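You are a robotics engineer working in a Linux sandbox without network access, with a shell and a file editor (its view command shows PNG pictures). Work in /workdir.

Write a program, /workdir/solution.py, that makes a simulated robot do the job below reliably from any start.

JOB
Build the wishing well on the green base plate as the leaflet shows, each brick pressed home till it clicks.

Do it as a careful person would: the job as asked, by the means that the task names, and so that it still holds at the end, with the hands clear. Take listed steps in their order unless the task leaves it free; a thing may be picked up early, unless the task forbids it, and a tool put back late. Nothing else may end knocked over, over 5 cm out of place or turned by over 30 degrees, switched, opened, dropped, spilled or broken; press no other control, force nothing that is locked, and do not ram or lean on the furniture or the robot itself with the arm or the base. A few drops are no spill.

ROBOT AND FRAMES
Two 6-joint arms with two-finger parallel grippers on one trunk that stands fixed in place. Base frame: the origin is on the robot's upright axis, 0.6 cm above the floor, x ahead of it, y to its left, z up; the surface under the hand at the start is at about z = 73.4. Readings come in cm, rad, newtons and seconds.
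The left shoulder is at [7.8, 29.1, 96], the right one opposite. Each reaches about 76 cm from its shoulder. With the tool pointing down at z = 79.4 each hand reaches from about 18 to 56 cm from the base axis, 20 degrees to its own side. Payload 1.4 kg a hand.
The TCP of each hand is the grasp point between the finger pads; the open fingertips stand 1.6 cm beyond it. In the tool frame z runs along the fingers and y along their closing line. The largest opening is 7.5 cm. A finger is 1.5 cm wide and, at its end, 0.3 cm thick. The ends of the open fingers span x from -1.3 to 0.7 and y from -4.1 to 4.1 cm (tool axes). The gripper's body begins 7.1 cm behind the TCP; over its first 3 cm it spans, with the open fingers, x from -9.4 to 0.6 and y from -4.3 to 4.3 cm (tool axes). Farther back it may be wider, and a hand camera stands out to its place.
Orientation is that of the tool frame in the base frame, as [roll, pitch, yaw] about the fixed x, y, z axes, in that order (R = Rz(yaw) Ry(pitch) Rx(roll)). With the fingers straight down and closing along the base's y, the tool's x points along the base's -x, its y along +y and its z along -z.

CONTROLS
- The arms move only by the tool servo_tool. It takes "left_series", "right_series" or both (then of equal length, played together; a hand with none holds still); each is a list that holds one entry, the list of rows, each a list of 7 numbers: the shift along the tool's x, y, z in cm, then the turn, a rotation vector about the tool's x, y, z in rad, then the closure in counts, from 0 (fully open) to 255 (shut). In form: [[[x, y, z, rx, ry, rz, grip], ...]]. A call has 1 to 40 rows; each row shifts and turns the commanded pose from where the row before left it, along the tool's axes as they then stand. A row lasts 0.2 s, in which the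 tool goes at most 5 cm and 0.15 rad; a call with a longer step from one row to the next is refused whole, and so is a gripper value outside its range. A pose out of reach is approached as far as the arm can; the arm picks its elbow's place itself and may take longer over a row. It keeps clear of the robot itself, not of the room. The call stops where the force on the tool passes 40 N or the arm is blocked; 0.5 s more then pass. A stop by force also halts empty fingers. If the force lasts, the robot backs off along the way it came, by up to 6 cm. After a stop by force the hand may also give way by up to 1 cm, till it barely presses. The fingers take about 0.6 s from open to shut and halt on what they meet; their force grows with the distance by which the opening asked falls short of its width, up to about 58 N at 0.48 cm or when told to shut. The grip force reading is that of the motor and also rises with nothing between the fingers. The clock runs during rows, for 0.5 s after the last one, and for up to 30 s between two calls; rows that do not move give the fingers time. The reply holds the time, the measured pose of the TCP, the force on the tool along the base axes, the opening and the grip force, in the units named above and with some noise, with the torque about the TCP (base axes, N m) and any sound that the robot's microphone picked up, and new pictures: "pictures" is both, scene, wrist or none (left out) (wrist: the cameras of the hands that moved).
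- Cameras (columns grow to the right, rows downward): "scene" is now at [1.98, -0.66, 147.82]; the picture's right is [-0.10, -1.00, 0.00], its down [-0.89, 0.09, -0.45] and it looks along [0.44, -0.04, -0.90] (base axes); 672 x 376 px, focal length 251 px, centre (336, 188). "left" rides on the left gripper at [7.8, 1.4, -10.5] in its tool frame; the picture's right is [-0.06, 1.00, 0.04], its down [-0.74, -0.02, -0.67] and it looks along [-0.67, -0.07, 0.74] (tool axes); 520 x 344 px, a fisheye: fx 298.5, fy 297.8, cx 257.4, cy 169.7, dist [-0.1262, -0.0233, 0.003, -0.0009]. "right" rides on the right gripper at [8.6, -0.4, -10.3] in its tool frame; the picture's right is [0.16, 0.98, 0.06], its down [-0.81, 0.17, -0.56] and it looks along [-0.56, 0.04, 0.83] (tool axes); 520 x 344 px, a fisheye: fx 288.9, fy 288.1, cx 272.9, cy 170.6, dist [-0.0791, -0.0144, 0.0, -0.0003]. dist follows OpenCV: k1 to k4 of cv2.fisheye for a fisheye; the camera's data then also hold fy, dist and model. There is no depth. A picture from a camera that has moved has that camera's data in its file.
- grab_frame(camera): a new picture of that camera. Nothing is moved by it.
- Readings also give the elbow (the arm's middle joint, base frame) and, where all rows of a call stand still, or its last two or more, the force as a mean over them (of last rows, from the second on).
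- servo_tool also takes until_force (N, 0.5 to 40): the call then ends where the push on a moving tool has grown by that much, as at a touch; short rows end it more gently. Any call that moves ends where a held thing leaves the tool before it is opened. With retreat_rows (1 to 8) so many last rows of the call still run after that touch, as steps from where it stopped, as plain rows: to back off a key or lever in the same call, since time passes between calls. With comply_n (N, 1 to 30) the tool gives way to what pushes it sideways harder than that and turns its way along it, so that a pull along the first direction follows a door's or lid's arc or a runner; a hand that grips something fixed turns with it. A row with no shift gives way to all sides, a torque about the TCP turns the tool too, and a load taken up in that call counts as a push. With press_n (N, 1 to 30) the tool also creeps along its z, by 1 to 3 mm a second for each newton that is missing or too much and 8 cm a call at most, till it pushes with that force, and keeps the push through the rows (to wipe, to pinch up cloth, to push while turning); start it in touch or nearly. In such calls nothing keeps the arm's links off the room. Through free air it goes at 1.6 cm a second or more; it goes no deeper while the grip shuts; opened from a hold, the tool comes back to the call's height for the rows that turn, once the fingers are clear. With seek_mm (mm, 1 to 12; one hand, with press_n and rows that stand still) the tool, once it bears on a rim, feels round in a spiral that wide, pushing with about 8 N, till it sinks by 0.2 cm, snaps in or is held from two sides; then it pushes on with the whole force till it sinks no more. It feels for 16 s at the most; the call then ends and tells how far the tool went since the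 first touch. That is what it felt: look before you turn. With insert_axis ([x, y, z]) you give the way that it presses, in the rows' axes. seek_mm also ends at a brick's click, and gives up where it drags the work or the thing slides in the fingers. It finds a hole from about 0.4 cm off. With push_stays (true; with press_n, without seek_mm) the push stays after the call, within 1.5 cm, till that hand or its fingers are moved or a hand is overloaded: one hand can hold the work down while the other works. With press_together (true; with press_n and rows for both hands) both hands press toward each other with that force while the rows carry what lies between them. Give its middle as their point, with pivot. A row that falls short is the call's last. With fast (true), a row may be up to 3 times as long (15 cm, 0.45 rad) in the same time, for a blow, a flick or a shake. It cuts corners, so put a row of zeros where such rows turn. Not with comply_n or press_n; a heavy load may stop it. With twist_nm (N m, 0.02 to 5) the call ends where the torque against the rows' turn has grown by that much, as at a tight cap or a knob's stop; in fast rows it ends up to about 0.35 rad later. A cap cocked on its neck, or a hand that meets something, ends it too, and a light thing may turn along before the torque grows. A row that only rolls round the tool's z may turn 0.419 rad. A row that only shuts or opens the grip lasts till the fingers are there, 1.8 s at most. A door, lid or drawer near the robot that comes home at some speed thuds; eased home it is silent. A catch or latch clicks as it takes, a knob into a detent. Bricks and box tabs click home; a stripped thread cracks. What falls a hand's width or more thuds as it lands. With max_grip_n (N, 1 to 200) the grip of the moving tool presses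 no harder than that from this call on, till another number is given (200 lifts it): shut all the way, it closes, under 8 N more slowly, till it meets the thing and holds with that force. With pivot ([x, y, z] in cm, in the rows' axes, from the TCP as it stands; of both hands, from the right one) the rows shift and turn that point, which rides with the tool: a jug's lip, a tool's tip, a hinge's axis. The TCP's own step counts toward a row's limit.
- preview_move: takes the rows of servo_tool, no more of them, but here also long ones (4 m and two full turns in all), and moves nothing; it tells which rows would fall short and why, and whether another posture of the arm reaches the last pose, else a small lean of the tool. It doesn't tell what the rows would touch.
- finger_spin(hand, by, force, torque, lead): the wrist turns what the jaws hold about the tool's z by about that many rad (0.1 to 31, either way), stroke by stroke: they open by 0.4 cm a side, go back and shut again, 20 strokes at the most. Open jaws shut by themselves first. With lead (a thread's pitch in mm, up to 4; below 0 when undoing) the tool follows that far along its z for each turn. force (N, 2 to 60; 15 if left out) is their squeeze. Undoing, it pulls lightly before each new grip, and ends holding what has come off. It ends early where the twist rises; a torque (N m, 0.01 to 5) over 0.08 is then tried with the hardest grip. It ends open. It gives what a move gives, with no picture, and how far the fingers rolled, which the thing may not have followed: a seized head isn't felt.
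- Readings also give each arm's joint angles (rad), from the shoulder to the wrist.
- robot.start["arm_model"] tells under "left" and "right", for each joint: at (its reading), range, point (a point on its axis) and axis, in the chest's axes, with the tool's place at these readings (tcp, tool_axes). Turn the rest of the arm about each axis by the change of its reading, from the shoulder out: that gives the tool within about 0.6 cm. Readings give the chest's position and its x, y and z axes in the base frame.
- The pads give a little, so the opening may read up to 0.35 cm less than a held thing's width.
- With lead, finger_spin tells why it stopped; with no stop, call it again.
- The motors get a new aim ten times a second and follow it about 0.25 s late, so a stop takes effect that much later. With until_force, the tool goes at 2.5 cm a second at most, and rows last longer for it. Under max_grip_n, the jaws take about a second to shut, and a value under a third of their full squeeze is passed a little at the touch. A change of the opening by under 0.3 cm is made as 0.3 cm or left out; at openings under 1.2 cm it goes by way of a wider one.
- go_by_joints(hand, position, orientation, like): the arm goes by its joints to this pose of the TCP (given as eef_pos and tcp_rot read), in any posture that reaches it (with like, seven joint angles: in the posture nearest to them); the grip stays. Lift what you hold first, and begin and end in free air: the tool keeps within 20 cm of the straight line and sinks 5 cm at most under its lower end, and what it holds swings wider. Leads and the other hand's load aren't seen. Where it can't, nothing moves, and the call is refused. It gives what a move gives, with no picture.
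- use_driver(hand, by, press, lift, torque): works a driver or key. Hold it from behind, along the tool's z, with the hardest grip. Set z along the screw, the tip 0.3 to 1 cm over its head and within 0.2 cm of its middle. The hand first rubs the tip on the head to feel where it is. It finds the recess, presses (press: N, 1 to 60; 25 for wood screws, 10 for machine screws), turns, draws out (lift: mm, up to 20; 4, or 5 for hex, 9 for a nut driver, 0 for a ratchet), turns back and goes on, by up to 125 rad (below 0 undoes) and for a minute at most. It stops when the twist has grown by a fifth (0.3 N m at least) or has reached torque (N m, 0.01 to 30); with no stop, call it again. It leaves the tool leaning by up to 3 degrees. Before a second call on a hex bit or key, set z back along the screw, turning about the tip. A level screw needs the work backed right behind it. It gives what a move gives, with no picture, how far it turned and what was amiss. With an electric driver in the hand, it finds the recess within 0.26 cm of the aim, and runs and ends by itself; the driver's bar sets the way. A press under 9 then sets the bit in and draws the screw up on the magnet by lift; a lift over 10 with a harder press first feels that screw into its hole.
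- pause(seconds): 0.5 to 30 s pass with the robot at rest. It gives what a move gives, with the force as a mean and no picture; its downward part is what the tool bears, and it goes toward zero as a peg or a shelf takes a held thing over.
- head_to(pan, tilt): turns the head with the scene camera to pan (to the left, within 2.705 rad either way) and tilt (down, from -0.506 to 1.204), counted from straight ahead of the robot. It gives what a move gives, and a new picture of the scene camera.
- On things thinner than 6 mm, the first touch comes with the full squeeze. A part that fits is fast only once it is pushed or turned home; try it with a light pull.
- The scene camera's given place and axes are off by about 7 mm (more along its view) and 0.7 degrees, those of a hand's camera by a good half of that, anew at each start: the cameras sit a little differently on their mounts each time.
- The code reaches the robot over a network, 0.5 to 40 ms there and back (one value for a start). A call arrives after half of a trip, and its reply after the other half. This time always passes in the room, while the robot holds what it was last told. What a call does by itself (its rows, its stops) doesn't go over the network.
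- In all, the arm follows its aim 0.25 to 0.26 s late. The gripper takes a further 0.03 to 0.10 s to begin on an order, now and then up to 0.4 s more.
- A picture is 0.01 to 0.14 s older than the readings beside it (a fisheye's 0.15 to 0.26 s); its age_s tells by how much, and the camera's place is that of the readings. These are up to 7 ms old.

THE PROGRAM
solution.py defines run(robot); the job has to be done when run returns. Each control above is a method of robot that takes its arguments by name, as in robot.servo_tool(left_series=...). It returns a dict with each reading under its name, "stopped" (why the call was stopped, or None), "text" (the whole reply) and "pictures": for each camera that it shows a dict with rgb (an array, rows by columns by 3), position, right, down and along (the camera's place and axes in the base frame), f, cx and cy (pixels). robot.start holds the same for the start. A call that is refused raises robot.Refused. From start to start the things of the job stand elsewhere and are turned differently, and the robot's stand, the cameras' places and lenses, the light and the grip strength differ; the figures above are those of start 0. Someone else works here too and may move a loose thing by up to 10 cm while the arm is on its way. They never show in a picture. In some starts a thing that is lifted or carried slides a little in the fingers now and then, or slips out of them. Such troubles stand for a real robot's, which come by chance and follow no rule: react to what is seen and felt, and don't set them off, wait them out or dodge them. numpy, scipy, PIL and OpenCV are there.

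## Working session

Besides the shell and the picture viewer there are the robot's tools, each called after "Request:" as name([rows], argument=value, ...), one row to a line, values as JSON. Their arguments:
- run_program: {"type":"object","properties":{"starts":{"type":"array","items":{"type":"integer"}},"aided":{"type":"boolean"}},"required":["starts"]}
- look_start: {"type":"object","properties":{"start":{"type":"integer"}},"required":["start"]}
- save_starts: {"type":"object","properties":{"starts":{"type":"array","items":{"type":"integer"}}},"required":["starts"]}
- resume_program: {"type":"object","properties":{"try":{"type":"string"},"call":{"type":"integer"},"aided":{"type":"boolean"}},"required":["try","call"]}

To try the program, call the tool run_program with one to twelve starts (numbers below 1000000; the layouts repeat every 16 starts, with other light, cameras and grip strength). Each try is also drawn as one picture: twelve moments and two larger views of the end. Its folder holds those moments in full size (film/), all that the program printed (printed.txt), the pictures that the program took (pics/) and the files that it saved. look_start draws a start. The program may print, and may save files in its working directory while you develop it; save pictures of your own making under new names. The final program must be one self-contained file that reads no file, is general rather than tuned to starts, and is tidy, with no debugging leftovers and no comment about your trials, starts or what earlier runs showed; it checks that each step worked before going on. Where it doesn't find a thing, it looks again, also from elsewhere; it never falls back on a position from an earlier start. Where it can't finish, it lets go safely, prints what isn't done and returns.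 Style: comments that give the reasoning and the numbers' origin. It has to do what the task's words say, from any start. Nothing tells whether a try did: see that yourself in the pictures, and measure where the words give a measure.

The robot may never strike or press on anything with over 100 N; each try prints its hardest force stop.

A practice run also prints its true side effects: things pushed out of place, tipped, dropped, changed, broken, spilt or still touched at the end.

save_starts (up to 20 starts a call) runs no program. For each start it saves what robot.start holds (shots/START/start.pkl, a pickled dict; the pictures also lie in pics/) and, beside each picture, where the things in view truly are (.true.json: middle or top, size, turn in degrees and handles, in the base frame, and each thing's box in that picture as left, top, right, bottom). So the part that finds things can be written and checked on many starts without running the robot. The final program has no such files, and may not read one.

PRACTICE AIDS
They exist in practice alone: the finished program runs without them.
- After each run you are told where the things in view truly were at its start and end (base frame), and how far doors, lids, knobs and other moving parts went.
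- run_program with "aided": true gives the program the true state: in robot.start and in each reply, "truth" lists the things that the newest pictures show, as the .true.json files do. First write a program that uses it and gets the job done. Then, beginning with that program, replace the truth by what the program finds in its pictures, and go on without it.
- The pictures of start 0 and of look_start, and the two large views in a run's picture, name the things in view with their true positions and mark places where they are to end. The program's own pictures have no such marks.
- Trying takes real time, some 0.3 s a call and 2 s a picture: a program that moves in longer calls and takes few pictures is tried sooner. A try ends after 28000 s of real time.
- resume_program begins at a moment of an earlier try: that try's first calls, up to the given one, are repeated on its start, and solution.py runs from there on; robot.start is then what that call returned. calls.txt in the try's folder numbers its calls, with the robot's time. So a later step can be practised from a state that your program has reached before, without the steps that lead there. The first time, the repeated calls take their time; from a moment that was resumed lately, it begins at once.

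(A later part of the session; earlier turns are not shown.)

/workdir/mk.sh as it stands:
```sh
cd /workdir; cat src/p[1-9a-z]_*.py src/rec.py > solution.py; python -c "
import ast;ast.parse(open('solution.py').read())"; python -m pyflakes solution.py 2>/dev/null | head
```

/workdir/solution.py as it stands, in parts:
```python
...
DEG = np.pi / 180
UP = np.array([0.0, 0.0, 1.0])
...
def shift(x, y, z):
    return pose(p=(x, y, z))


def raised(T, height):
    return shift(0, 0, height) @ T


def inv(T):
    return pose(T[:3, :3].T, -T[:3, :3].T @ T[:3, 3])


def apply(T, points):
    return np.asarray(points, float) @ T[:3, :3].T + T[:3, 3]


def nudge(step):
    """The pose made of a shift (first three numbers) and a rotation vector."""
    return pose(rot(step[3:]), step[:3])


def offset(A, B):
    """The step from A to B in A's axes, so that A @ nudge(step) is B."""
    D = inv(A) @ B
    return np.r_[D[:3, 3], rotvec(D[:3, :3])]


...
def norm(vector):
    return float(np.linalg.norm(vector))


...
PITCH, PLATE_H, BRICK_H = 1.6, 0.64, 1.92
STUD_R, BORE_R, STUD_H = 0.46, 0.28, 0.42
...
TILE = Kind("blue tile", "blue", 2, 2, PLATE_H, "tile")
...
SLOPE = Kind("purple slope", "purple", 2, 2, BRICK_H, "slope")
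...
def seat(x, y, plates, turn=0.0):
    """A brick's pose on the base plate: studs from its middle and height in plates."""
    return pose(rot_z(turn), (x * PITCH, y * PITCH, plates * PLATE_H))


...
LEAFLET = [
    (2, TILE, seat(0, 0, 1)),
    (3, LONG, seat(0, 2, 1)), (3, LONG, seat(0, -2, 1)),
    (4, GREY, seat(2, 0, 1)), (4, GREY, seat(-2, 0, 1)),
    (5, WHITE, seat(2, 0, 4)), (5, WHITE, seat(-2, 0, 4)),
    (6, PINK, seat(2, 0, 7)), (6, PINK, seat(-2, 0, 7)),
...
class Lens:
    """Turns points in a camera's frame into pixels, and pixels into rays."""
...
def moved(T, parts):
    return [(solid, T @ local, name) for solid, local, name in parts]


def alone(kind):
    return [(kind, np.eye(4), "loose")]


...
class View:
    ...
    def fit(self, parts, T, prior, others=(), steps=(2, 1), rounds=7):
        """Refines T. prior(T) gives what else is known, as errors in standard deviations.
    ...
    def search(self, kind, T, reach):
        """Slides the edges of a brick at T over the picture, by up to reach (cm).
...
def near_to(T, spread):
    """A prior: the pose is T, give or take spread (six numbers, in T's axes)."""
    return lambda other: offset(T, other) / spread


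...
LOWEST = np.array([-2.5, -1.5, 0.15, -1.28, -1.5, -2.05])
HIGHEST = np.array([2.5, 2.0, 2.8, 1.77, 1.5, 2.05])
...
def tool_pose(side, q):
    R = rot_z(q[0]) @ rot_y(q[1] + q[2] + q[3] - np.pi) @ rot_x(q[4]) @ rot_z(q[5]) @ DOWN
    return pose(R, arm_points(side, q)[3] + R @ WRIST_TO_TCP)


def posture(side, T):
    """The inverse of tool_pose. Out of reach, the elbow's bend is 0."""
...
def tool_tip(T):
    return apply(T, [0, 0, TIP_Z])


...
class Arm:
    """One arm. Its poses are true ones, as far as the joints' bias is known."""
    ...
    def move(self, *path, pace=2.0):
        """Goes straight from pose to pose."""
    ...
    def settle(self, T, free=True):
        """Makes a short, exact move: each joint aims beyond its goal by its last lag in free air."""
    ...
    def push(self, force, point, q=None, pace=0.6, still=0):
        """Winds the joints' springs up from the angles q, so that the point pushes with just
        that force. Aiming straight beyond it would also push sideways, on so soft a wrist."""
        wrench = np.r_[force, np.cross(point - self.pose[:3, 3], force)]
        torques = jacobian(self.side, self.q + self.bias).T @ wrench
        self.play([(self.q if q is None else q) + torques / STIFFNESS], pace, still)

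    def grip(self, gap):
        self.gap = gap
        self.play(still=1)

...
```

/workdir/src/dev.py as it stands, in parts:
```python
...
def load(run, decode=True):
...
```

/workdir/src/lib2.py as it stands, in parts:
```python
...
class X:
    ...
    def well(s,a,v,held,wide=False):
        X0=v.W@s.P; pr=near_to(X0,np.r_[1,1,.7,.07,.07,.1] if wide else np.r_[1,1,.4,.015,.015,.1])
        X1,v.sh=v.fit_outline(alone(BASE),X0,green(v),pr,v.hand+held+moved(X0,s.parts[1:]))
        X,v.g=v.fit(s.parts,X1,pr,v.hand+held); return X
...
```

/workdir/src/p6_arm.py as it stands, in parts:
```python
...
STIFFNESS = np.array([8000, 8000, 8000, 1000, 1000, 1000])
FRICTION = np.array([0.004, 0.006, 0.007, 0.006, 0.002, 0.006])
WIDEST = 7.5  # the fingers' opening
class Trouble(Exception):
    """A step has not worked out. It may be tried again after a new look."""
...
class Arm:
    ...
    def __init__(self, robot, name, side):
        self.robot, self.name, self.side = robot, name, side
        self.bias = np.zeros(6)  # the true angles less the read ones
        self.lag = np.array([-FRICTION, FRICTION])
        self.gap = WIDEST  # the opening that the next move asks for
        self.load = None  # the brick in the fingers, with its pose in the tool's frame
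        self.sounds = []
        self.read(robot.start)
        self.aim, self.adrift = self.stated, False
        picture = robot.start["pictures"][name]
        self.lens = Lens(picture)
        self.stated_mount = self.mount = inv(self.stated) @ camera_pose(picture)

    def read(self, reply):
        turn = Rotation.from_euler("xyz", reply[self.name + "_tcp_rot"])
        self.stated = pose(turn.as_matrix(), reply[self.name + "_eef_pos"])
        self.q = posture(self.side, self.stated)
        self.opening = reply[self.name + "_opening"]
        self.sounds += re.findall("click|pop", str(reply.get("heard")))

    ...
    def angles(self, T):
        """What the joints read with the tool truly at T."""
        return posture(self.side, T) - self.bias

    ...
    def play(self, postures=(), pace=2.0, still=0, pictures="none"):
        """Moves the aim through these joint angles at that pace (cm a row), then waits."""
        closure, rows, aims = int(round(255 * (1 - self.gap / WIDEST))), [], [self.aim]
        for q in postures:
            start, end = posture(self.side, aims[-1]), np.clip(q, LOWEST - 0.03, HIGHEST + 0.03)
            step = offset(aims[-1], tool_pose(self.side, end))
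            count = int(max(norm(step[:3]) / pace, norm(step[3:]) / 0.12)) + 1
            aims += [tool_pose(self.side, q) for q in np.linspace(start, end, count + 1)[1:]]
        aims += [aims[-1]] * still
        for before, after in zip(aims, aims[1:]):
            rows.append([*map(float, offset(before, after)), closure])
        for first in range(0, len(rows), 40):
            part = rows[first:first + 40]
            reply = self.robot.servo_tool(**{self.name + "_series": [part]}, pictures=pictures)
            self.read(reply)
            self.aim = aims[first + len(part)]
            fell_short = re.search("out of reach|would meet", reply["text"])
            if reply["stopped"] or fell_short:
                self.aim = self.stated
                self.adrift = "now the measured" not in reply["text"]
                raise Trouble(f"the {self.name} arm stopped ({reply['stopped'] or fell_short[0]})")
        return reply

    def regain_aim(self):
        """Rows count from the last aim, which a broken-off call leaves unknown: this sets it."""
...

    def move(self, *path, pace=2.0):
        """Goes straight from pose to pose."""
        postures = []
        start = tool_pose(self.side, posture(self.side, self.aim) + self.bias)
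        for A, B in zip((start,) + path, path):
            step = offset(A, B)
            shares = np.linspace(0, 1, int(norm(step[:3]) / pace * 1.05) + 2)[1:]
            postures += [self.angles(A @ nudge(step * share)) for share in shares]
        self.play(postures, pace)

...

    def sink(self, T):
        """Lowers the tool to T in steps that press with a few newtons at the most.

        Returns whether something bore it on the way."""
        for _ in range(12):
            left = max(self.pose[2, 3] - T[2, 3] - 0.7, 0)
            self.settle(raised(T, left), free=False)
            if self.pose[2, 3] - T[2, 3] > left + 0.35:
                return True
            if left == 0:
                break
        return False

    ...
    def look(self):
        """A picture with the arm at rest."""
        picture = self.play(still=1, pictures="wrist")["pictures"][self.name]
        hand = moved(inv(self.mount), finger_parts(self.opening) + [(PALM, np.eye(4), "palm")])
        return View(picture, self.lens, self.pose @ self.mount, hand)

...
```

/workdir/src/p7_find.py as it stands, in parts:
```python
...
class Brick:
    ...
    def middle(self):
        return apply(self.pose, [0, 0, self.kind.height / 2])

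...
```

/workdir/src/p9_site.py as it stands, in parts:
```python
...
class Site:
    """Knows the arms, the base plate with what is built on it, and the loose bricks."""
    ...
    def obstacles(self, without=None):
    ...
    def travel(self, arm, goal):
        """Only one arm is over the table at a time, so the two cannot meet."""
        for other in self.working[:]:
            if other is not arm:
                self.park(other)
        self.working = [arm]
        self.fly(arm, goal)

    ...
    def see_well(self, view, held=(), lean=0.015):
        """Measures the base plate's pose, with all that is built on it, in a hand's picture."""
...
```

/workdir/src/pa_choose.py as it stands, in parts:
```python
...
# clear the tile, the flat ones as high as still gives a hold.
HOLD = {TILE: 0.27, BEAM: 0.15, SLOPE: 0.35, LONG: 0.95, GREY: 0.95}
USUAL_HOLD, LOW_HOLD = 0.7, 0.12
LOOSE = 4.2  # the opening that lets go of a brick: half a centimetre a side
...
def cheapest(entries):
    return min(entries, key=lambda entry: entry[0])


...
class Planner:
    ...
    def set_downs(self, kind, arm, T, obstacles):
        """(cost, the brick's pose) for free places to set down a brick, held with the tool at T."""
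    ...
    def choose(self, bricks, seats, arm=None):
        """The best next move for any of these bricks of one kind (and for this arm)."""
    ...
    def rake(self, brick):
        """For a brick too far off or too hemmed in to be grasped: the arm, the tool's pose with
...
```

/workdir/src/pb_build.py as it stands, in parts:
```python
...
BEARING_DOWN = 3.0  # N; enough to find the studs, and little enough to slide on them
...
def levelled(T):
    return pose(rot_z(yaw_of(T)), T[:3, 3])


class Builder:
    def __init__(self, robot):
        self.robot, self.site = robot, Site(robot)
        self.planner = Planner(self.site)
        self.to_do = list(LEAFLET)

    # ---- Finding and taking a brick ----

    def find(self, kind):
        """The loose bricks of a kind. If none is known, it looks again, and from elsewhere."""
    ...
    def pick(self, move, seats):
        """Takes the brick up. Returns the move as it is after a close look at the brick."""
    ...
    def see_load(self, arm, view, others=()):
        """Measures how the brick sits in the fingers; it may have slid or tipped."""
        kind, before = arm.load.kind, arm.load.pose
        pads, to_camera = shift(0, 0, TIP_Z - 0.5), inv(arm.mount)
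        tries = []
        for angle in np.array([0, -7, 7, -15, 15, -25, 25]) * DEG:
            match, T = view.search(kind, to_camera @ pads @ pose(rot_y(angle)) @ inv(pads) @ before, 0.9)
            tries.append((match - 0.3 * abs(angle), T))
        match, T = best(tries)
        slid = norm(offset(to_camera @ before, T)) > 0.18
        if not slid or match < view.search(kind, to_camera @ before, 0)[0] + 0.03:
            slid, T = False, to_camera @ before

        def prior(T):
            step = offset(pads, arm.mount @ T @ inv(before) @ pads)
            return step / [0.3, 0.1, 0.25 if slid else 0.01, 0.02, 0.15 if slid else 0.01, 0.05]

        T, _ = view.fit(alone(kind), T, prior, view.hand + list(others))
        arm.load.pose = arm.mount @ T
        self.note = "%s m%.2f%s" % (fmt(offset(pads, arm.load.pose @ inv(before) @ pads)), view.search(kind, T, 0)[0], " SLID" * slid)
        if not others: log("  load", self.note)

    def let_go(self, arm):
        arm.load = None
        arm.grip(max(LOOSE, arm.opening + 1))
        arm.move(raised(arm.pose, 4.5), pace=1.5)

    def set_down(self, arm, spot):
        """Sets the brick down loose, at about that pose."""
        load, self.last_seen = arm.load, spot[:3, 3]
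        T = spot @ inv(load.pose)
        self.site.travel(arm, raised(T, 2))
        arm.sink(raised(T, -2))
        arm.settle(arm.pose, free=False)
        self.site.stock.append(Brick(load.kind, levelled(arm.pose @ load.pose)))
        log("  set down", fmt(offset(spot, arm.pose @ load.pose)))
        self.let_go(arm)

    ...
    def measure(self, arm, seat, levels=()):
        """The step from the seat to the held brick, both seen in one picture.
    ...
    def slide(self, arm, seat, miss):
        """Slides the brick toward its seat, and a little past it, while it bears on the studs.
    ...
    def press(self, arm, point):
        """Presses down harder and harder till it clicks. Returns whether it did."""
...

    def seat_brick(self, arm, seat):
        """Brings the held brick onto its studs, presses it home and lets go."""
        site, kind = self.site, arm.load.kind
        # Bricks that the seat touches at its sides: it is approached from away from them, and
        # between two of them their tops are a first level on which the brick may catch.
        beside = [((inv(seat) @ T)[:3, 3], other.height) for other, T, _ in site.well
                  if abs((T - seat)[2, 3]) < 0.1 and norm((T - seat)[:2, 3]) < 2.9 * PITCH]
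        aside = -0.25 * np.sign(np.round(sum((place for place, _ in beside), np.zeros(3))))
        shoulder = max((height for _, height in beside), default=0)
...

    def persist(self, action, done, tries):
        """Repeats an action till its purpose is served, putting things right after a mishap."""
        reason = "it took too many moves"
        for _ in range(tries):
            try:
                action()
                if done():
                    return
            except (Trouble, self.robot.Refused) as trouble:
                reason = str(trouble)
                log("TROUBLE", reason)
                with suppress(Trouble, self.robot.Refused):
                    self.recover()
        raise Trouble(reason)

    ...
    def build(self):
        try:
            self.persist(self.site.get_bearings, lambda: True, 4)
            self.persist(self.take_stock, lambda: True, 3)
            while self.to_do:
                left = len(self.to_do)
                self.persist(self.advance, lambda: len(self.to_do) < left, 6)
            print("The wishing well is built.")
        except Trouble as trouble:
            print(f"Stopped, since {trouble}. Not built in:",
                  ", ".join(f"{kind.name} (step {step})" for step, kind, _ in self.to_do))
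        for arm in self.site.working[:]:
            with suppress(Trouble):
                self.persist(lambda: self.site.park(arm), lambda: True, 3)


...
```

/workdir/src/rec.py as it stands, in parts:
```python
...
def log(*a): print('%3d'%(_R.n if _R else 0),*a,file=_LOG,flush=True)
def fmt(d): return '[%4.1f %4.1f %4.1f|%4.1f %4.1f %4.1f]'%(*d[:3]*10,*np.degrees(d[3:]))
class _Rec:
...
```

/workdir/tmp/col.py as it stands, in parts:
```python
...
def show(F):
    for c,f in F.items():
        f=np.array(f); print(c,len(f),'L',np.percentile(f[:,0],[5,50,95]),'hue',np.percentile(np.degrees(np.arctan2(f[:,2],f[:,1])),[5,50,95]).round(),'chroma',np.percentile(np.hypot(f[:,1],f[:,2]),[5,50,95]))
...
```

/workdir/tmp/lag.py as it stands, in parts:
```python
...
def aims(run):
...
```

```bash
cd /workdir; cat > tmp/t1.py <<'E'
def run(robot):
    a=Arm(robot,'right',-1); a.gap=0
    p=tool_tip(a.pose)
    for f in (9,16,5,1): a.push(-f*UP,p,still=1)
    def st(w): log(w,a.opening,robot.last['right_grasp_force'],a.stated[:3,3],robot.last['time_s'],[t['centre'] for t in robot.last['truth'] if 'green' in t['name']])
    for g in (3.3,0,3.36,0,3.42,0,3.5,0,4.2):
        a.grip(g); st(g)
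    a.settle(raised(a.pose,0.4)); st('up')
    for g in (0,4.2,0,4.2,0,4.2,0,4.2,0,4.2):
        a.grip(g); st(g)
        if a.opening>4: break
E
cat src/p[1-6]_*.py tmp/t1.py > solution.py; sed -n '1,/^_ST=/p' src/rec.py >> solution.py; sed -n '/^_run=run/,$p' src/rec.py >> solution.py
```

```text
(no output)
```

Request:
resume_program(try="014_start0", call=60, aided=true)

```text
start 0: the program ran to its end; ended at 208 s after 24 calls; force stops 0; side effects: well is still touched; picture: runs/017_start0/film.png
truly, at the start (base frame, cm): green base plate middle [39.9, -12.0, 74.4], turned 104.0 degrees; blue two-by-two building tile middle [46.9, -25.9, 74.2], turned 93.0 degrees; grey two-by-six brick middle [39.0, -46.3, 75.1], turned 16.0 degrees; grey two-by-six brick middle [39.0, 10.8, 75.1], turned -143.0 degrees; grey two-by-two brick middle [52.5, -23.0, 75.1], turned 155.0 degrees; grey two-by-two brick middle [42.6, 7.0, 75.1], turned 121.0 degrees; white round brick middle [49.4, -3.3, 75.1], turned -71.0 degrees; white round brick middle [23.6, 13.5, 74.6], turned 141.0 degrees; pink round brick middle [53.5, -30.9, 75.1], turned 161.0 degrees; pink round brick middle [31.0, 20.2, 75.1], turned 69.0 degrees; brown two-by-six building plate middle [34.7, -25.7, 74.4], turned 142.0 degrees; purple two-by-two brick middle [49.1, 11.2, 75.1], turned -43.0 degrees; purple two-by-two sloped brick middle [35.6, 0.2, 75.1], turned 19.0 degrees; purple two-by-two sloped brick middle [50.8, 17.6, 75.1], turned -24.0 degrees; purple two-by-two sloped brick middle [24.1, 26.2, 74.6], turned 130.0 degrees; purple two-by-two sloped brick middle [43.8, 31.9, 74.6], turned -135.0 degrees
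truly, at the end (base frame, cm): green base plate middle [39.5, -12.3, 74.4], turned 104.0 degrees; blue two-by-two building tile middle [39.5, -12.3, 74.9], turned 103.0 degrees; grey two-by-six brick middle [39.0, 10.8, 75.1], turned -143.0 degrees; grey two-by-two brick middle [52.5, -23.0, 75.1], turned 155.0 degrees; grey two-by-two brick middle [42.6, 7.0, 75.1], turned 121.0 degrees; white round brick middle [49.4, -3.3, 75.1], turned -71.0 degrees; white round brick middle [23.6, 13.5, 74.6], turned 141.0 degrees; pink round brick middle [53.5, -30.9, 75.1], turned 161.0 degrees; pink round brick middle [31.0, 20.2, 75.1], turned 69.0 degrees; brown two-by-six building plate middle [34.7, -25.7, 74.4], turned 142.0 degrees; purple two-by-two brick middle [49.1, 11.2, 75.1], turned -43.0 degrees; purple two-by-two sloped brick middle [35.5, 0.2, 75.1], turned 19.0 degrees; purple two-by-two sloped brick middle [50.8, 17.6, 75.1], turned -24.0 degrees; purple two-by-two sloped brick middle [24.1, 26.2, 74.6], turned 130.0 degrees; purple two-by-two sloped brick middle [43.8, 31.9, 74.6], turned -135.0 degrees; yellow round brick middle [42.8, -36.8, 75.1], turned 102.0 degrees
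```

```bash
cd /workdir; cat runs/017*/exp.txt
```

```text
  2       !  heard: click
  5 3.3 3.3 0.0 [ 39.25 -12.66  76.42] 160.8 [[39.5, -12.2, 74.4]]
  6 0 3.06 57.9 [ 39.26 -12.67  76.41] 162.3 [[39.5, -12.2, 74.4]]
  7 3.36 3.24 0.0 [ 39.27 -12.67  76.41] 163.5 [[39.5, -12.2, 74.4]]
  8 0 3.06 57.8 [ 39.26 -12.66  76.41] 164.2 [[39.5, -12.2, 74.4]]
  9 3.42 3.24 0.0 [ 39.27 -12.67  76.41] 165.4 [[39.5, -12.2, 74.4]]
 10 0 3.06 57.4 [ 39.27 -12.68  76.4 ] 166.4 [[39.5, -12.2, 74.4]]
 11 3.5 3.24 0.0 [ 39.27 -12.67  76.4 ] 167.3 [[39.5, -12.2, 74.4]]
 12 0 3.06 57.7 [ 39.27 -12.66  76.4 ] 168.0 [[39.5, -12.2, 74.4]]
 13 4.2 3.3 0.0 [ 39.27 -12.66  76.4 ] 173.5 [[39.5, -12.2, 74.4]]
 14 up 3.3 0.0 [ 39.22 -12.69  76.44] 174.4 [[39.5, -12.2, 74.4]]
 15 0 3.06 57.6 [ 39.24 -12.76  76.45] 175.4 [[39.5, -12.3, 74.4]]
 16 4.2 3.3 0.0 [ 39.26 -12.75  76.45] 180.9 [[39.5, -12.3, 74.4]]
 17 0 3.06 57.2 [ 39.27 -12.75  76.45] 182.3 [[39.5, -12.3, 74.4]]
 18 4.2 3.3 0.1 [ 39.26 -12.75  76.45] 187.8 [[39.5, -12.3, 74.4]]
 19 0 3.06 57.6 [ 39.26 -12.75  76.45] 189.3 [[39.5, -12.3, 74.4]]
 20 4.2 3.3 0.2 [ 39.26 -12.75  76.45] 194.8 [[39.5, -12.3, 74.4]]
 21 0 3.06 57.8 [ 39.26 -12.75  76.45] 196.2 [[39.5, -12.3, 74.4]]
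 22 4.2 3.3 0.2 [ 39.26 -12.75  76.45] 201.8 [[39.5, -12.3, 74.4]]
 23 0 3.06 58.0 [ 39.26 -12.75  76.46] 202.7 [[39.5, -12.3, 74.4]]
 24 4.2 3.3 0.0 [ 39.26 -12.75  76.46] 208.2 [[39.5, -12.3, 74.4]]
 24 END sim 208 s cpu 0 s real 196 s
```

```bash
cd /workdir; cat > tmp/t1.py <<'E'
def run(robot):
    a=Arm(robot,'right',-1); a.gap=0
    a.aim=raised(a.aim,-0.6)
    p=tool_tip(a.pose); T=a.pose
    for f in (9,16,5,1): a.push(-f*UP,p,still=1)
    def st(w): log(w,a.opening,robot.last['right_grasp_force'],a.stated[:3,3],robot.last['time_s'],[t['centre'] for t in robot.last['truth'] if 'green' in t['name']])
    a.grip(3.3); st(3.3)
    a.move(raised(a.pose,1.2),pace=.5); st('up')
    a.grip(4.2); st(4.2)
E
cat src/p[1-6]_*.py tmp/t1.py > solution.py; sed -n '1,/^_ST=/p' src/rec.py >> solution.py; sed -n '/^_run=run/,$p' src/rec.py >> solution.py
```

```text
(no output)
```

Request:
resume_program(try="014_start0", call=60, aided=true)

```text
start 0: the program ran to its end; ended at 167 s after 7 calls; force stops 0; side effects: well is still touched; picture: runs/018_start0/film.png
truly, at the start (base frame, cm): green base plate middle [39.9, -12.0, 74.4], turned 104.0 degrees; blue two-by-two building tile middle [46.9, -25.9, 74.2], turned 93.0 degrees; grey two-by-six brick middle [39.0, -46.3, 75.1], turned 16.0 degrees; grey two-by-six brick middle [39.0, 10.8, 75.1], turned -143.0 degrees; grey two-by-two brick middle [52.5, -23.0, 75.1], turned 155.0 degrees; grey two-by-two brick middle [42.6, 7.0, 75.1], turned 121.0 degrees; white round brick middle [49.4, -3.3, 75.1], turned -71.0 degrees; white round brick middle [23.6, 13.5, 74.6], turned 141.0 degrees; pink round brick middle [53.5, -30.9, 75.1], turned 161.0 degrees; pink round brick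 middle [31.0, 20.2, 75.1], turned 69.0 degrees; brown two-by-six building plate middle [34.7, -25.7, 74.4], turned 142.0 degrees; purple two-by-two brick middle [49.1, 11.2, 75.1], turned -43.0 degrees; purple two-by-two sloped brick middle [35.6, 0.2, 75.1], turned 19.0 degrees; purple two-by-two sloped brick middle [50.8, 17.6, 75.1], turned -24.0 degrees; purple two-by-two sloped brick middle [24.1, 26.2, 74.6], turned 130.0 degrees; purple two-by-two sloped brick middle [43.8, 31.9, 74.6], turned -135.0 degrees
truly, at the end (base frame, cm): green base plate middle [39.0, -12.5, 75.1], turned 104.0 degrees; blue two-by-two building tile middle [39.0, -12.5, 75.6], turned 103.0 degrees; grey two-by-six brick middle [39.0, 10.8, 75.1], turned -143.0 degrees; grey two-by-two brick middle [52.5, -23.0, 75.1], turned 155.0 degrees; grey two-by-two brick middle [42.6, 7.0, 75.1], turned 121.0 degrees; white round brick middle [49.4, -3.3, 75.1], turned -71.0 degrees; white round brick middle [23.6, 13.5, 74.6], turned 141.0 degrees; pink round brick middle [53.5, -30.9, 75.1], turned 161.0 degrees; pink round brick middle [31.0, 20.2, 75.1], turned 69.0 degrees; brown two-by-six building plate middle [34.7, -25.7, 74.4], turned 142.0 degrees; purple two-by-two brick middle [49.1, 11.2, 75.1], turned -43.0 degrees; purple two-by-two sloped brick middle [35.6, 0.2, 75.1], turned 19.0 degrees; purple two-by-two sloped brick middle [50.8, 17.6, 75.1], turned -24.0 degrees; purple two-by-two sloped brick middle [24.1, 26.2, 74.6], turned 130.0 degrees; purple two-by-two sloped brick middle [43.8, 31.9, 74.6], turned -135.0 degrees; yellow round brick middle [42.8, -36.8, 75.1], turned 102.0 degrees
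```

```bash
cd /workdir; cat runs/018*/exp.txt
```

```text
  2       !  heard: click
  5 3.3 3.3 0.0 [ 39.21 -12.69  76.44] 160.6 [[39.5, -12.2, 74.4]]
  6 up 3.3 0.0 [ 38.69 -12.9   77.18] 161.9 [[39.0, -12.5, 75.1]]
  7 4.2 3.3 0.0 [ 38.73 -12.9   77.23] 167.5 [[39.0, -12.5, 75.1]]
  7 END sim 168 s cpu 0 s real 34 s
```

```bash
cd /workdir; cat >> tmp/t1.py <<'E'
    for g in (0,3.9,0,3.9,0,3.9,0,3.9,0,3.9):
        a.grip(g); st(g)
        if a.opening>3.7: break
E
cat src/p[1-6]_*.py tmp/t1.py > solution.py; sed -n '1,/^_ST=/p' src/rec.py >> solution.py; sed -n '/^_run=run/,$p' src/rec.py >> solution.py
```

```text
(no output)
```

Request:
resume_program(try="014_start0", call=60, aided=true)

```text
start 0: the program ran to its end; ended at 170 s after 9 calls; force stops 0; side effects: the hand isn't clear of well; picture: runs/019_start0/film.png
truly, at the start (base frame, cm): green base plate middle [39.9, -12.0, 74.4], turned 104.0 degrees; blue two-by-two building tile middle [46.9, -25.9, 74.2], turned 93.0 degrees; grey two-by-six brick middle [39.0, -46.3, 75.1], turned 16.0 degrees; grey two-by-six brick middle [39.0, 10.8, 75.1], turned -143.0 degrees; grey two-by-two brick middle [52.5, -23.0, 75.1], turned 155.0 degrees; grey two-by-two brick middle [42.6, 7.0, 75.1], turned 121.0 degrees; white round brick middle [49.4, -3.3, 75.1], turned -71.0 degrees; white round brick middle [23.6, 13.5, 74.6], turned 141.0 degrees; pink round brick middle [53.5, -30.9, 75.1], turned 161.0 degrees; pink round brick middle [31.0, 20.2, 75.1], turned 69.0 degrees; brown two-by-six building plate middle [34.7, -25.7, 74.4], turned 142.0 degrees; purple two-by-two brick middle [49.1, 11.2, 75.1], turned -43.0 degrees; purple two-by-two sloped brick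 middle [35.6, 0.2, 75.1], turned 19.0 degrees; purple two-by-two sloped brick middle [50.8, 17.6, 75.1], turned -24.0 degrees; purple two-by-two sloped brick middle [24.1, 26.2, 74.6], turned 130.0 degrees; purple two-by-two sloped brick middle [43.8, 31.9, 74.6], turned -135.0 degrees
truly, at the end (base frame, cm): green base plate middle [39.1, -12.5, 74.4], turned 104.0 degrees; blue two-by-two building tile middle [39.1, -12.5, 74.9], turned 104.0 degrees; grey two-by-six brick middle [39.0, 10.8, 75.1], turned -143.0 degrees; grey two-by-two brick middle [52.5, -23.0, 75.1], turned 155.0 degrees; grey two-by-two brick middle [42.6, 7.0, 75.1], turned 121.0 degrees; white round brick middle [49.4, -3.3, 75.1], turned -71.0 degrees; white round brick middle [23.6, 13.5, 74.6], turned 141.0 degrees; pink round brick middle [53.5, -30.9, 75.1], turned 161.0 degrees; pink round brick middle [31.0, 20.2, 75.1], turned 69.0 degrees; brown two-by-six building plate middle [34.7, -25.7, 74.4], turned 142.0 degrees; purple two-by-two brick middle [49.1, 11.2, 75.1], turned -43.0 degrees; purple two-by-two sloped brick middle [35.6, 0.2, 75.1], turned 19.0 degrees; purple two-by-two sloped brick middle [50.8, 17.6, 75.1], turned -24.0 degrees; purple two-by-two sloped brick middle [24.1, 26.2, 74.6], turned 130.0 degrees; purple two-by-two sloped brick middle [43.8, 31.9, 74.6], turned -135.0 degrees; yellow round brick middle [42.8, -36.8, 75.1], turned 102.0 degrees
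```

```bash
cd /workdir; cat runs/019*/exp.txt
```

```text
  2       !  heard: click
  5 3.3 3.3 0.0 [ 39.21 -12.69  76.45] 160.6 [[39.5, -12.2, 74.4]]
  6 up 3.3 0.0 [ 38.69 -12.85  77.14] 162.0 [[39.0, -12.5, 75.0]]
  7 4.2 3.3 0.0 [ 38.74 -12.87  77.23] 167.5 [[39.0, -12.4, 75.1]]
  8 0 3.06 57.9 [ 38.76 -12.85  77.27] 168.7 [[39.1, -12.4, 75.1]]
  9 3.9 3.96 0.0 [ 38.75 -12.85  77.28] 169.6 [[39.1, -12.5, 74.4]]
  9 END sim 170 s cpu 0 s real 36 s
```

```bash
cd /workdir; python - <<'E'
import re
s=open('src/p6_arm.py').read()
s=s.replace("FRICTION = np.array([0.004, 0.006, 0.007, 0.006, 0.002, 0.006])","FRICTION = np.array([0.0027, 0.0062, 0.0032, 0.0023, 0.003, 0.003])")
s=s.replace("        self.lag = np.array([-FRICTION, FRICTION])\n","        self.sag = np.zeros(6)  # how far the joints rest from their aim, friction apart\n")
s=s.replace("start, end = posture(self.side, aims[-1]), np.clip(q, LOWEST - 0.03, HIGHEST + 0.03)","start = posture(self.side, aims[-1])\n            end = np.clip(q + self.sag, LOWEST - 0.03, HIGHEST + 0.03)")
a=s.index("    def move(self"); b=s.index("    def sink(self")
s=s[:a]+'''    def learn_sag(self, before):
        """After a move through free air: what friction does not explain of the lag is sag."""
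        lag = posture(self.side, self.aim) - self.q - self.sag
        friction = np.where(np.abs(self.q - before) > 0.003, np.sign(self.q - before) * FRICTION,
                            np.clip(lag, -FRICTION, FRICTION))
        self.sag = self.sag + 0.3 * np.clip(lag - friction, -0.015, 0.015)

    def move(self, *path, pace=2.0):
        """Goes straight from pose to pose, and ends in free air."""
        postures, before = [], self.q
        start = tool_pose(self.side, posture(self.side, self.aim) - self.sag + self.bias)
        for A, B in zip((start,) + path, path):
            step = offset(A, B)
            shares = np.linspace(0, 1, int(norm(step[:3]) / pace * 1.1) + 2)[1:]
            postures += [self.angles(A @ nudge(step * share)) for share in shares]
        self.play(postures, pace)
        self.learn_sag(([before] + postures)[-2])

    def settle(self, T, free=True):
        """Makes a short, exact move: each joint aims beyond its goal by what friction takes."""
        before, goal = self.q, self.angles(T)
        self.play([goal + np.clip(3 * (goal - before), -FRICTION, FRICTION)], pace=0.9)
        if free:
            self.learn_sag(before)

'''+s[b:]
open('src/p6_arm.py','w').write(s)

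s=open('src/pa_choose.py').read()
s=s.replace("TILE: 0.27","TILE: 0.3")
open('src/pa_choose.py','w').write(s)

s=open('src/pb_build.py').read()
s=s.replace("        self.to_do = list(LEAFLET)\n","        self.to_do = list(LEAFLET)\n        self.pending = None  # the move whose brick has touched its studs, but is not yet home\n")
a=s.index("    def let_go(self"); b=s.index("    def set_down(self")
s=s[:a]+'''    def let_go(self, arm):
        """Opens and lifts the hand. Fingers that jam between studs come free as they shut and
        open again a little higher."""
        arm.load, gap = None, min(max(LOOSE, arm.opening + 1), WIDEST)
        for _ in range(4):
            arm.grip(gap)
            if arm.opening > 3.6:
                arm.move(raised(arm.pose, 4.5), pace=1.5)
                return
            log("   JAMMED", arm.opening)
            arm.settle(raised(arm.pose, 0.4), free=False)
            arm.grip(0)
        raise Trouble("the fingers do not open")

'''+s[b:]
a=s.index("    def seat_brick(self"); b=s.index("    def persist(self")
s=s[:a]+'''    def neighbours(self, seat):
        """Of the bricks that a seat touches at its sides: their height, and a step away from them."""
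        beside = [((inv(seat) @ T)[:2, 3], other.height) for other, T, _ in self.site.well
                  if abs((T - seat)[2, 3]) < 0.1 and norm((T - seat)[:2, 3]) < 2.9 * PITCH]
        away = -0.25 * np.sign(np.round(beside[0][0])) if len(beside) == 1 else np.zeros(2)
        return max((height for _, height in beside), default=0), away

    def tool_over(self, arm, seat, height):
        return self.site.plate @ seat @ shift(*self.neighbours(seat)[1], height) @ inv(arm.load.pose)

    def bring_over(self, arm, seat):
        """Carries the brick to just over its seat, correcting by what the pictures show."""
        shoulder, away = self.neighbours(seat)
        for _ in range(3):
            self.site.travel(arm, self.tool_over(arm, seat, shoulder + 2.2))
            if norm(self.measure(arm, seat)[:2]) < 1.5:
                break
        for _ in range(4):
            arm.settle(self.tool_over(arm, seat, shoulder + 0.85))
            miss = self.measure(arm, seat)
            if norm(miss[:2] - away) < 0.35 and norm(miss[3:]) < 2 * DEG:
                return
        raise Trouble(f"the {arm.load.kind.name} does not come to rest over its seat")

    def feel_for_studs(self, arm, seat):
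        """Lowers the held brick, slides it till its studs catch it, presses it and lets go."""
        kind, shoulder = arm.load.kind, self.neighbours(seat)[0]
        # Between two neighbours, their tops are a first level on which the brick may catch.
        levels = [STUD_H - 0.03] + [shoulder] * (shoulder > 1)
        borne, slid, pressed = False, 0, 0
        for _ in range(14):
            if not borne:
                arm.sink(self.tool_over(arm, seat, STUD_H - 0.15))
            point = (arm.pose @ arm.load.pose)[:3, 3]
            arm.push(-BEARING_DOWN * UP, point)
            miss = self.measure(arm, seat, levels)
            borne = min(abs(miss[2] - level) for level in levels) < 0.01
            off = norm(miss[:2]) + abs(miss[5]) * kind.half[0] / 3
            caught = miss[2] < STUD_H and off < (0.13 if slid else 0.07) and slid >= pressed
            if caught or "click" in arm.sounds:
                pressed = slid + 1
                # The tile is so low that the fingers would go down between the studs with it.
                if kind is TILE or self.press(arm, point) or "click" in arm.sounds:
                    break
            elif off > 0.55 or norm(miss[3:5]) > 6 * DEG:
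                arm.move(raised(arm.pose, 1), self.tool_over(arm, seat, max(miss[2], shoulder) + 0.8))
                self.measure(arm, seat)
                borne = False
            elif borne:
                slid += 1
                self.slide(arm, seat, miss)
        self.let_go(arm)

    def see_seat(self, arm, kind, seat):
        """The step from a seat to the brick that stands on it. None if there is none."""
        site, view = self.site, arm.look()
        site.plate = site.see_well(view, moved(inv(view.camera) @ site.plate @ seat, alone(kind)))
        plate = inv(view.camera) @ site.plate
        others = view.hand + moved(plate, site.well)
        match, T = view.search(kind, plate @ seat @ shift(0, 0, 0.15), 0.6)
        T, _ = view.fit(alone(kind), T, near_to(plate @ seat, [0.2, 0.2, 0.2, 0.03, 0.03, 0.05]), others)
        miss = offset(plate @ seat, T)
        # Of all places along the line of sight, the likeliest is the one straight over the seat.
        sight = miss[:3] - inv(plate @ seat)[:3, 3]
        height = miss[2] - sight[2] * (miss[:2] @ sight[:2]) / (sight[:2] @ sight[:2])
        raw = miss.copy()
        miss[:3] += sight * (np.clip(height, 0, STUD_H) - miss[2]) / sight[2]
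        log("   check", fmt(miss), "h %.1f" % (height * 10), "rawz %.1f" % (raw[2] * 10), "m%.2f" % match, arm.sounds)
        return miss if match > 0.25 and norm(miss[:2]) < 0.6 else None

    def press_on_top(self, arm, kind, seat):
        """Presses a brick that sits on its studs with the shut fingertips."""
        top = apply(self.site.plate @ seat, [-0.7 * (kind is SLOPE), 0, kind.top])
        T = shift(*top - tool_tip(arm.pose)) @ arm.pose
        arm.grip(0)
        arm.move(raised(T, 1.4))
        arm.sink(raised(T, -0.8))
        self.press(arm, tool_tip(arm.pose))
        arm.move(raised(arm.pose, 3.5))
        arm.grip(LOOSE)

    def make_sure(self):
        """The pending brick has to look home, and a click has to be the last that was heard.

        If it is not so, it is pressed from above, and failing that, seated anew."""
        site, (_, brick, grasp, seat, _) = self.site, self.pending
        arm, kind = grasp.arm, brick.kind
        if norm((arm.pose - raised(site.plate @ seat @ grasp.T, 4.5))[:3, 3]) > 2:
            arm.gap = LOOSE
            site.travel(arm, raised(site.plate @ seat @ grasp.T, 4.5))
        for pressed in (False, True):
            miss = self.see_seat(arm, kind, seat)
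            if miss is None:
                self.pending = None
                raise Trouble(f"the {kind.name} is not on its seat")
            if (arm.sounds[-1:] == ["click"] and norm(miss[:2]) < 0.2
                    and (pressed or (miss[2] < 0.25 and "pop" not in arm.sounds))):
                site.well.append((kind, seat, len(site.well)))
                self.to_do = [entry for entry in self.to_do if norm((entry[2] - seat)[:3, 3]) > 0.1]
                self.pending = None
                return
            if not pressed:
                self.press_on_top(arm, kind, seat)
        T = levelled(site.plate @ seat @ nudge(miss)) @ grasp.T
        arm.move(raised(T, kind.top + 0.5))
        arm.sink(T)
        arm.grip(0)
        arm.load = Brick(kind, inv(grasp.T))
        self.feel_for_studs(arm, seat)

    # ---- The whole job ----

    def advance(self):
        """Makes one move toward the next brick of the leaflet."""
        if self.pending:
            self.make_sure()
            return
        step, kind, _ = self.to_do[0]
        seats = [seat for s, k, seat in self.to_do if (s, k) == (step, kind)]
        bricks = self.find(kind)
        move = self.planner.choose(bricks, seats)
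        log("STEP", step, kind.name, "t=%.0f" % self.robot.last["time_s"], "cost %.1f" % move.cost, move.brick and move.brick.middle)
        if move.brick is None:
            self.rake(min(bricks, key=lambda brick: brick.middle[0]))
            return
        arm = move.grasp.arm
        move = self.pick(move, seats)
        if move.seat is None:
            self.set_down(arm, move.spot)
            return
        self.bring_over(arm, move.seat)
        arm.sounds.clear()
        self.pending = move
        self.feel_for_studs(arm, move.seat)

    def recover(self):
        """Empties the hands, gently, and lifts them clear. A brick that has touched its studs is
        left there, since it may hold fast and would take the loose base plate along."""
        site = self.site
        for arm in site.working:
            arm.regain_aim()
            if arm.load and arm.opening < 1.5:
                arm.load, self.last_seen = None, tool_tip(arm.pose)
                arm.move(raised(arm.pose, 3))
            if arm.load and not self.pending:
                arm.move(raised(arm.pose, 3))
                ways = self.planner.set_downs(arm.load.kind, arm, inv(arm.load.pose), site.obstacles())
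                self.set_down(arm, cheapest(ways)[1])
            elif arm.load:
                self.let_go(arm)
            elif site.tray and tool_tip(arm.pose)[2] < site.plate[2, 3] + 16:
                arm.move(raised(arm.pose, 4))

'''+s[b:]
s=s.replace("self.persist(self.advance, lambda: len(self.to_do) < left, 6)","self.persist(self.advance, lambda: len(self.to_do) < left, 7)")
s=s.replace('''        kind, before = arm.load.kind, arm.load.pose
''','''        kind, before = arm.load.kind, arm.load.pose
        if arm.opening < 2.7:
            raise Trouble(f"the {kind.name} has slipped from the fingers")
''')
open('src/pb_build.py','w').write(s)

s=open('src/rec.py').read()
a=s.index("_run=run")
s=s[:a]+'''import io as _io, base64 as _b64
_KINDS={k.name:k for k in globals().values() if isinstance(k,Kind)}
class _P(_pk.Pickler):
    def persistent_id(s,o):
        if isinstance(o,Kind): return ('kind',o.name)
        if isinstance(o,_Rec): return ('robot',0)
        if isinstance(o,type) and globals().get(o.__name__) is o and o.__module__==__name__: return ('type',o.__name__)
        if isinstance(o,Lens): return ('lens',_pk.dumps({**o.__dict__,'tables':{}}))
class _U(_pk.Unpickler):
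    def persistent_load(s,p):
        if p[0]=='lens':
            l=Lens.__new__(Lens); l.__dict__=_pk.loads(p[1]); return l
        return _KINDS[p[1]] if p[0]=='kind' else _R if p[0]=='robot' else globals()[p[1]]
_SN=open('snaps.pkl','wb')
_adv=Builder.advance
def _adv2(self):
    b=_io.BytesIO(); _P(b).dump(self); _pk.dump((_R.n,b.getvalue()),_SN); _SN.flush()
    if _R.n>_LIMIT: raise SystemExit
    return _adv(self)
Builder.advance=_adv2
_RESUME=None; _LIMIT=1500
_run=run
def run(robot):
    global _R,_S
    _R=_Rec(robot); t=_tm.time()
    with suppress(SystemExit):
      if _RESUME:
        _R.n=_RESUME[0]; B=_U(_io.BytesIO(_b64.b64decode(_RESUME[1]))).load(); _S=B.site
        Site.get_bearings=Builder.take_stock=lambda self: None
        B.build()
      else: _run(_R)
    log('END sim %.0f s cpu %.0f s real %.0f s'%(_R.last['time_s'],_tm.process_time(),_tm.time()-t))
'''
open('src/rec.py','w').write(s)
E
cat > mkres.py <<'E'
import sys,pickle,base64,os,glob
os.system('sh /workdir/mk.sh')
run=glob.glob('/workdir/runs/'+sys.argv[1])[0]; n=int(sys.argv[2]); f=open(run+'/snaps.pkl','rb'); S={}
while True:
    try: k,b=pickle.load(f); S[k]=b
    except EOFError: break
k=max(x for x in S if x<=n); print('resume at',k)
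open('/workdir/solution.py','a').write('\n_RESUME=(%d,%r); _LIMIT=%d\n'%(k,base64.b64encode(S[k]),k+int(sys.argv[3]) if len(sys.argv)>3 else 1500))
E
sh mk.sh
```

```text
(no output)
```

Request:
run_program(starts=[0,11,6,12], aided=true)

```text
start 0: the program ran to its end; ended at 1720 s after 1542 calls; force stops 0; side effects: none; picture: runs/020_start0/film.png
truly, at the start (base frame, cm): green base plate middle [39.9, -12.0, 74.4], turned 104.0 degrees; blue two-by-two building tile middle [46.9, -25.9, 74.2], turned 93.0 degrees; grey two-by-six brick middle [39.0, -46.3, 75.1], turned 16.0 degrees; grey two-by-six brick middle [39.0, 10.8, 75.1], turned -143.0 degrees; grey two-by-two brick middle [52.5, -23.0, 75.1], turned 155.0 degrees; grey two-by-two brick middle [42.6, 7.0, 75.1], turned 121.0 degrees; white round brick middle [49.4, -3.3, 75.1], turned -71.0 degrees; white round brick middle [23.6, 13.5, 74.6], turned 141.0 degrees; pink round brick middle [53.5, -30.9, 75.1], turned 161.0 degrees; pink round brick middle [31.0, 20.2, 75.1], turned 69.0 degrees; brown two-by-six building plate middle [34.7, -25.7, 74.4], turned 142.0 degrees; purple two-by-two brick middle [49.1, 11.2, 75.1], turned -43.0 degrees; purple two-by-two sloped brick middle [35.6, 0.2, 75.1], turned 19.0 degrees; purple two-by-two sloped brick middle [50.8, 17.6, 75.1], turned -24.0 degrees; purple two-by-two sloped brick middle [24.1, 26.2, 74.6], turned 130.0 degrees; purple two-by-two sloped brick middle [43.8, 31.9, 74.6], turned -135.0 degrees
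truly, at the end (base frame, cm): green base plate middle [36.1, -1.7, 74.4], turned 91.0 degrees; blue two-by-two building tile middle [36.1, -1.7, 74.9], turned 91.0 degrees; grey two-by-six brick middle [32.9, -1.7, 75.7], turned 91.0 degrees; grey two-by-six brick middle [39.3, -1.6, 75.7], turned 91.0 degrees; grey two-by-two brick middle [36.0, 1.5, 75.7], turned -179.0 degrees; white round brick middle [36.0, 1.5, 77.6], turned 91.0 degrees; pink round brick middle [36.0, 1.5, 79.6], turned 1.0 degrees; brown two-by-six building plate middle [36.1, -1.7, 80.8], turned -89.0 degrees; purple two-by-two brick middle [36.1, -1.7, 82.1], turned -89.0 degrees; purple two-by-two sloped brick middle [32.5, 8.9, 75.1], turned 13.0 degrees; purple two-by-two sloped brick middle [36.1, -4.9, 82.1], turned -89.0 degrees; purple two-by-two sloped brick middle [24.1, 26.2, 74.6], turned 130.0 degrees; yellow round brick middle [34.2, -36.8, 75.1], turned 105.0 degrees; activity tray middle [42.2, -12.8, 74.0], turned -89.0 degrees; leaflet middle [68.9, -6.8, 86.7], turned -94.0 degrees

start 11: the program ran to its end; ended at 549 s after 372 calls; force stops 0; side effects: none; picture: runs/020_start11/film.png
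truly, at the start (base frame, cm): green base plate middle [42.2, 2.6, 74.1], turned 17.0 degrees; blue two-by-two building tile middle [50.0, -7.1, 73.9], turned 139.0 degrees; grey two-by-six brick middle [50.7, -26.6, 74.8], turned 173.0 degrees; grey two-by-six brick middle [39.1, 36.0, 74.8], turned -178.0 degrees; grey two-by-two brick middle [56.5, 5.5, 74.8], turned 10.0 degrees; grey two-by-two brick middle [53.6, 30.4, 74.8], turned 113.0 degrees; white round brick middle [25.7, 44.5, 74.3], turned -92.0 degrees; white round brick middle [40.9, 28.4, 74.8], turned 44.0 degrees; pink round brick middle [34.2, 25.7, 74.8], turned -111.0 degrees; pink round brick middle [38.3, -31.0, 74.8], turned 147.0 degrees; brown two-by-six building plate middle [40.5, -13.2, 74.1], turned -145.0 degrees; purple two-by-two brick middle [42.6, 46.5, 74.3], turned 156.0 degrees; purple two-by-two sloped brick middle [29.4, -16.5, 74.3], turned -85.0 degrees; purple two-by-two sloped brick middle [27.7, 20.4, 74.3], turned -86.0 degrees; purple two-by-two sloped brick middle [51.2, -13.1, 74.8], turned -36.0 degrees; purple two-by-two sloped brick middle [26.6, 31.6, 74.3], turned 165.0 degrees
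truly, at the end (base frame, cm): green base plate middle [45.5, 2.2, 74.1], turned 14.0 degrees; blue two-by-two building tile middle [45.5, 2.2, 74.6], turned 104.0 degrees; grey two-by-six brick middle [46.3, -1.0, 75.5], turned -166.0 degrees; grey two-by-six brick middle [40.7, 32.1, 76.1], turned -161.0 degrees; grey two-by-two brick middle [55.4, 5.7, 74.8], turned 10.0 degrees; grey two-by-two brick middle [53.6, 30.4, 74.8], turned 114.0 degrees; white round brick middle [25.7, 44.5, 74.3], turned -92.0 degrees; white round brick middle [35.8, 31.9, 74.8], turned 19.0 degrees; pink round brick middle [34.2, 25.7, 74.8], turned -111.0 degrees; pink round brick middle [38.3, -31.1, 74.8], turned 147.0 degrees; brown two-by-six building plate middle [40.4, -13.2, 74.1], turned -145.0 degrees; purple two-by-two brick middle [42.6, 46.5, 74.3], turned 156.0 degrees; purple two-by-two sloped brick middle [29.4, -16.5, 74.3], turned -85.0 degrees; purple two-by-two sloped brick middle [27.7, 20.4, 74.3], turned -86.0 degrees; purple two-by-two sloped brick middle [51.1, -13.1, 74.8], turned -36.0 degrees; purple two-by-two sloped brick middle [26.6, 31.6, 74.3], turned 165.0 degrees
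Stopped, since no hand gets at the seat. Not built in: grey 2x6 brick (step 3), grey 2x6 brick (step 3), grey 2x2 brick (step 4), grey 2x2 brick (step 4), white round brick (step 5), white round brick (step 5), pink round brick (step 6), pink round brick (step 6), brown 2x6 plate (step 7), purple 2x2 brick (step 8), purple slope (step 8), purple slope (step 8), purple slope (step 9), purple slope (step 9), yellow round brick (step 10)

start 6: the program ran to its end; ended at 1160 s after 953 calls; force stops 0; side effects: none; picture: runs/020_start6/film.png
truly, at the start (base frame, cm): green base plate middle [44.6, -6.3, 75.0], turned 110.0 degrees; blue two-by-two building tile middle [57.2, -10.5, 74.8], turned 21.0 degrees; grey two-by-six brick middle [56.7, -33.0, 75.7], turned -130.0 degrees; grey two-by-six brick middle [40.9, 20.1, 75.7], turned 20.0 degrees; grey two-by-two brick middle [59.9, -22.7, 75.7], turned -137.0 degrees; grey two-by-two brick middle [48.1, -35.8, 75.7], turned -26.0 degrees; white round brick middle [27.7, 21.2, 75.2], turned 102.0 degrees; white round brick middle [28.8, 15.1, 75.2], turned -105.0 degrees; pink round brick middle [54.2, 20.6, 75.7], turned -154.0 degrees; pink round brick middle [38.3, 9.3, 75.7], turned 120.0 degrees; brown two-by-six building plate middle [41.0, -26.4, 75.0], turned -81.0 degrees; purple two-by-two brick middle [39.9, 27.7, 75.7], turned -87.0 degrees; purple two-by-two sloped brick middle [56.0, 11.8, 75.7], turned -157.0 degrees; purple two-by-two sloped brick middle [49.7, -18.8, 75.7], turned 13.0 degrees; purple two-by-two sloped brick middle [57.6, 5.7, 75.7], turned -27.0 degrees; purple two-by-two sloped brick middle [30.9, 37.2, 75.2], turned 39.0 degrees
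truly, at the end (base frame, cm): green base plate middle [39.7, 6.4, 75.4], turned 93.0 degrees; blue two-by-two building tile middle [39.7, 6.4, 75.8], turned 3.0 degrees; grey two-by-six brick middle [43.0, 6.6, 76.5], turned -87.0 degrees; grey two-by-six brick middle [36.6, 6.3, 76.9], turned -87.0 degrees; grey two-by-two brick middle [39.6, 9.6, 76.7], turned -177.0 degrees; grey two-by-two brick middle [40.0, 3.2, 76.7], turned 3.0 degrees; white round brick middle [39.7, 9.6, 78.6], turned -177.0 degrees; white round brick middle [40.1, 3.3, 78.6], turned -87.0 degrees; pink round brick middle [40.2, 3.3, 80.5], turned -177.0 degrees; pink round brick middle [35.5, 15.6, 75.7], turned 124.0 degrees; brown two-by-six building plate middle [40.3, -26.6, 75.0], turned -80.0 degrees; purple two-by-two brick middle [38.0, 27.6, 75.7], turned -86.0 degrees; purple two-by-two sloped brick middle [54.4, 12.0, 75.7], turned -155.0 degrees; purple two-by-two sloped brick middle [48.8, -18.7, 75.7], turned 14.0 degrees; purple two-by-two sloped brick middle [56.2, 6.0, 75.7], turned -25.0 degrees; purple two-by-two sloped brick middle [30.9, 37.2, 75.2], turned 39.0 degrees
Stopped, since no hand gets at the pink round brick. Not built in: pink round brick (step 6), brown 2x6 plate (step 7), purple 2x2 brick (step 8), purple slope (step 8), purple slope (step 8), purple slope (step 9), purple slope (step 9), yellow round brick (step 10)

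start 12: the program ran to its end; ended at 1089 s after 1049 calls; force stops 0; side effects: none; picture: runs/020_start12/film.png
truly, at the start (base frame, cm): green base plate middle [37.8, -7.3, 74.8], turned 25.0 degrees; blue two-by-two building tile middle [49.1, -18.5, 74.6], turned -161.0 degrees; grey two-by-six brick middle [27.7, -34.8, 75.4], turned 82.0 degrees; grey two-by-six brick middle [47.7, 19.6, 75.4], turned 108.0 degrees; grey two-by-two brick middle [52.5, 20.4, 75.4], turned -145.0 degrees; grey two-by-two brick middle [42.6, 11.3, 75.4], turned -48.0 degrees; white round brick middle [25.6, 23.1, 74.9], turned 50.0 degrees; white round brick middle [25.3, 15.0, 74.9], turned -24.0 degrees; pink round brick middle [49.7, -2.2, 75.4], turned -87.0 degrees; pink round brick middle [38.5, -23.3, 75.4], turned 177.0 degrees; brown two-by-six building plate middle [29.6, -23.1, 74.8], turned -103.0 degrees; purple two-by-two brick middle [27.7, 34.4, 74.9], turned 59.0 degrees; purple two-by-two sloped brick middle [37.7, 16.2, 75.4], turned -57.0 degrees; purple two-by-two sloped brick middle [34.7, 8.9, 75.4], turned -151.0 degrees; purple two-by-two sloped brick middle [39.9, -29.1, 75.4], turned -76.0 degrees; purple two-by-two sloped brick middle [33.4, -36.7, 75.4], turned 147.0 degrees
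truly, at the end (base frame, cm): green base plate middle [35.2, -4.6, 74.8], turned 15.0 degrees; blue two-by-two building tile middle [35.2, -4.6, 75.2], turned -165.0 degrees; grey two-by-six brick middle [32.1, -5.5, 76.3], turned -75.0 degrees; grey two-by-six brick middle [47.5, 19.7, 75.4], turned 108.0 degrees; grey two-by-two brick middle [52.3, 20.5, 75.4], turned -145.0 degrees; grey two-by-two brick middle [42.4, 11.4, 75.4], turned -48.0 degrees; white round brick middle [25.6, 23.1, 74.9], turned 50.0 degrees; white round brick middle [25.3, 15.0, 74.9], turned -24.0 degrees; pink round brick middle [49.5, -2.1, 75.4], turned -87.0 degrees; pink round brick middle [38.4, -23.2, 75.4], turned 177.0 degrees; brown two-by-six building plate middle [29.4, -23.0, 74.8], turned -103.0 degrees; purple two-by-two brick middle [27.7, 34.4, 74.9], turned 59.0 degrees; purple two-by-two sloped brick middle [37.6, 16.3, 75.4], turned -57.0 degrees; purple two-by-two sloped brick middle [34.6, 9.0, 75.4], turned -151.0 degrees; purple two-by-two sloped brick middle [39.7, -29.0, 75.4], turned -76.0 degrees; purple two-by-two sloped brick middle [33.3, -36.6, 75.4], turned 147.0 degrees
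Stopped, since it took too many moves. Not built in: grey 2x6 brick (step 3), grey 2x6 brick (step 3), grey 2x2 brick (step 4), grey 2x2 brick (step 4), white round brick (step 5), white round brick (step 5), pink round brick (step 6), pink round brick (step 6), brown 2x6 plate (step 7), purple 2x2 brick (step 8), purple slope (step 8), purple slope (step 8), purple slope (step 9), purple slope (step 9), yellow round brick (step 10)
```

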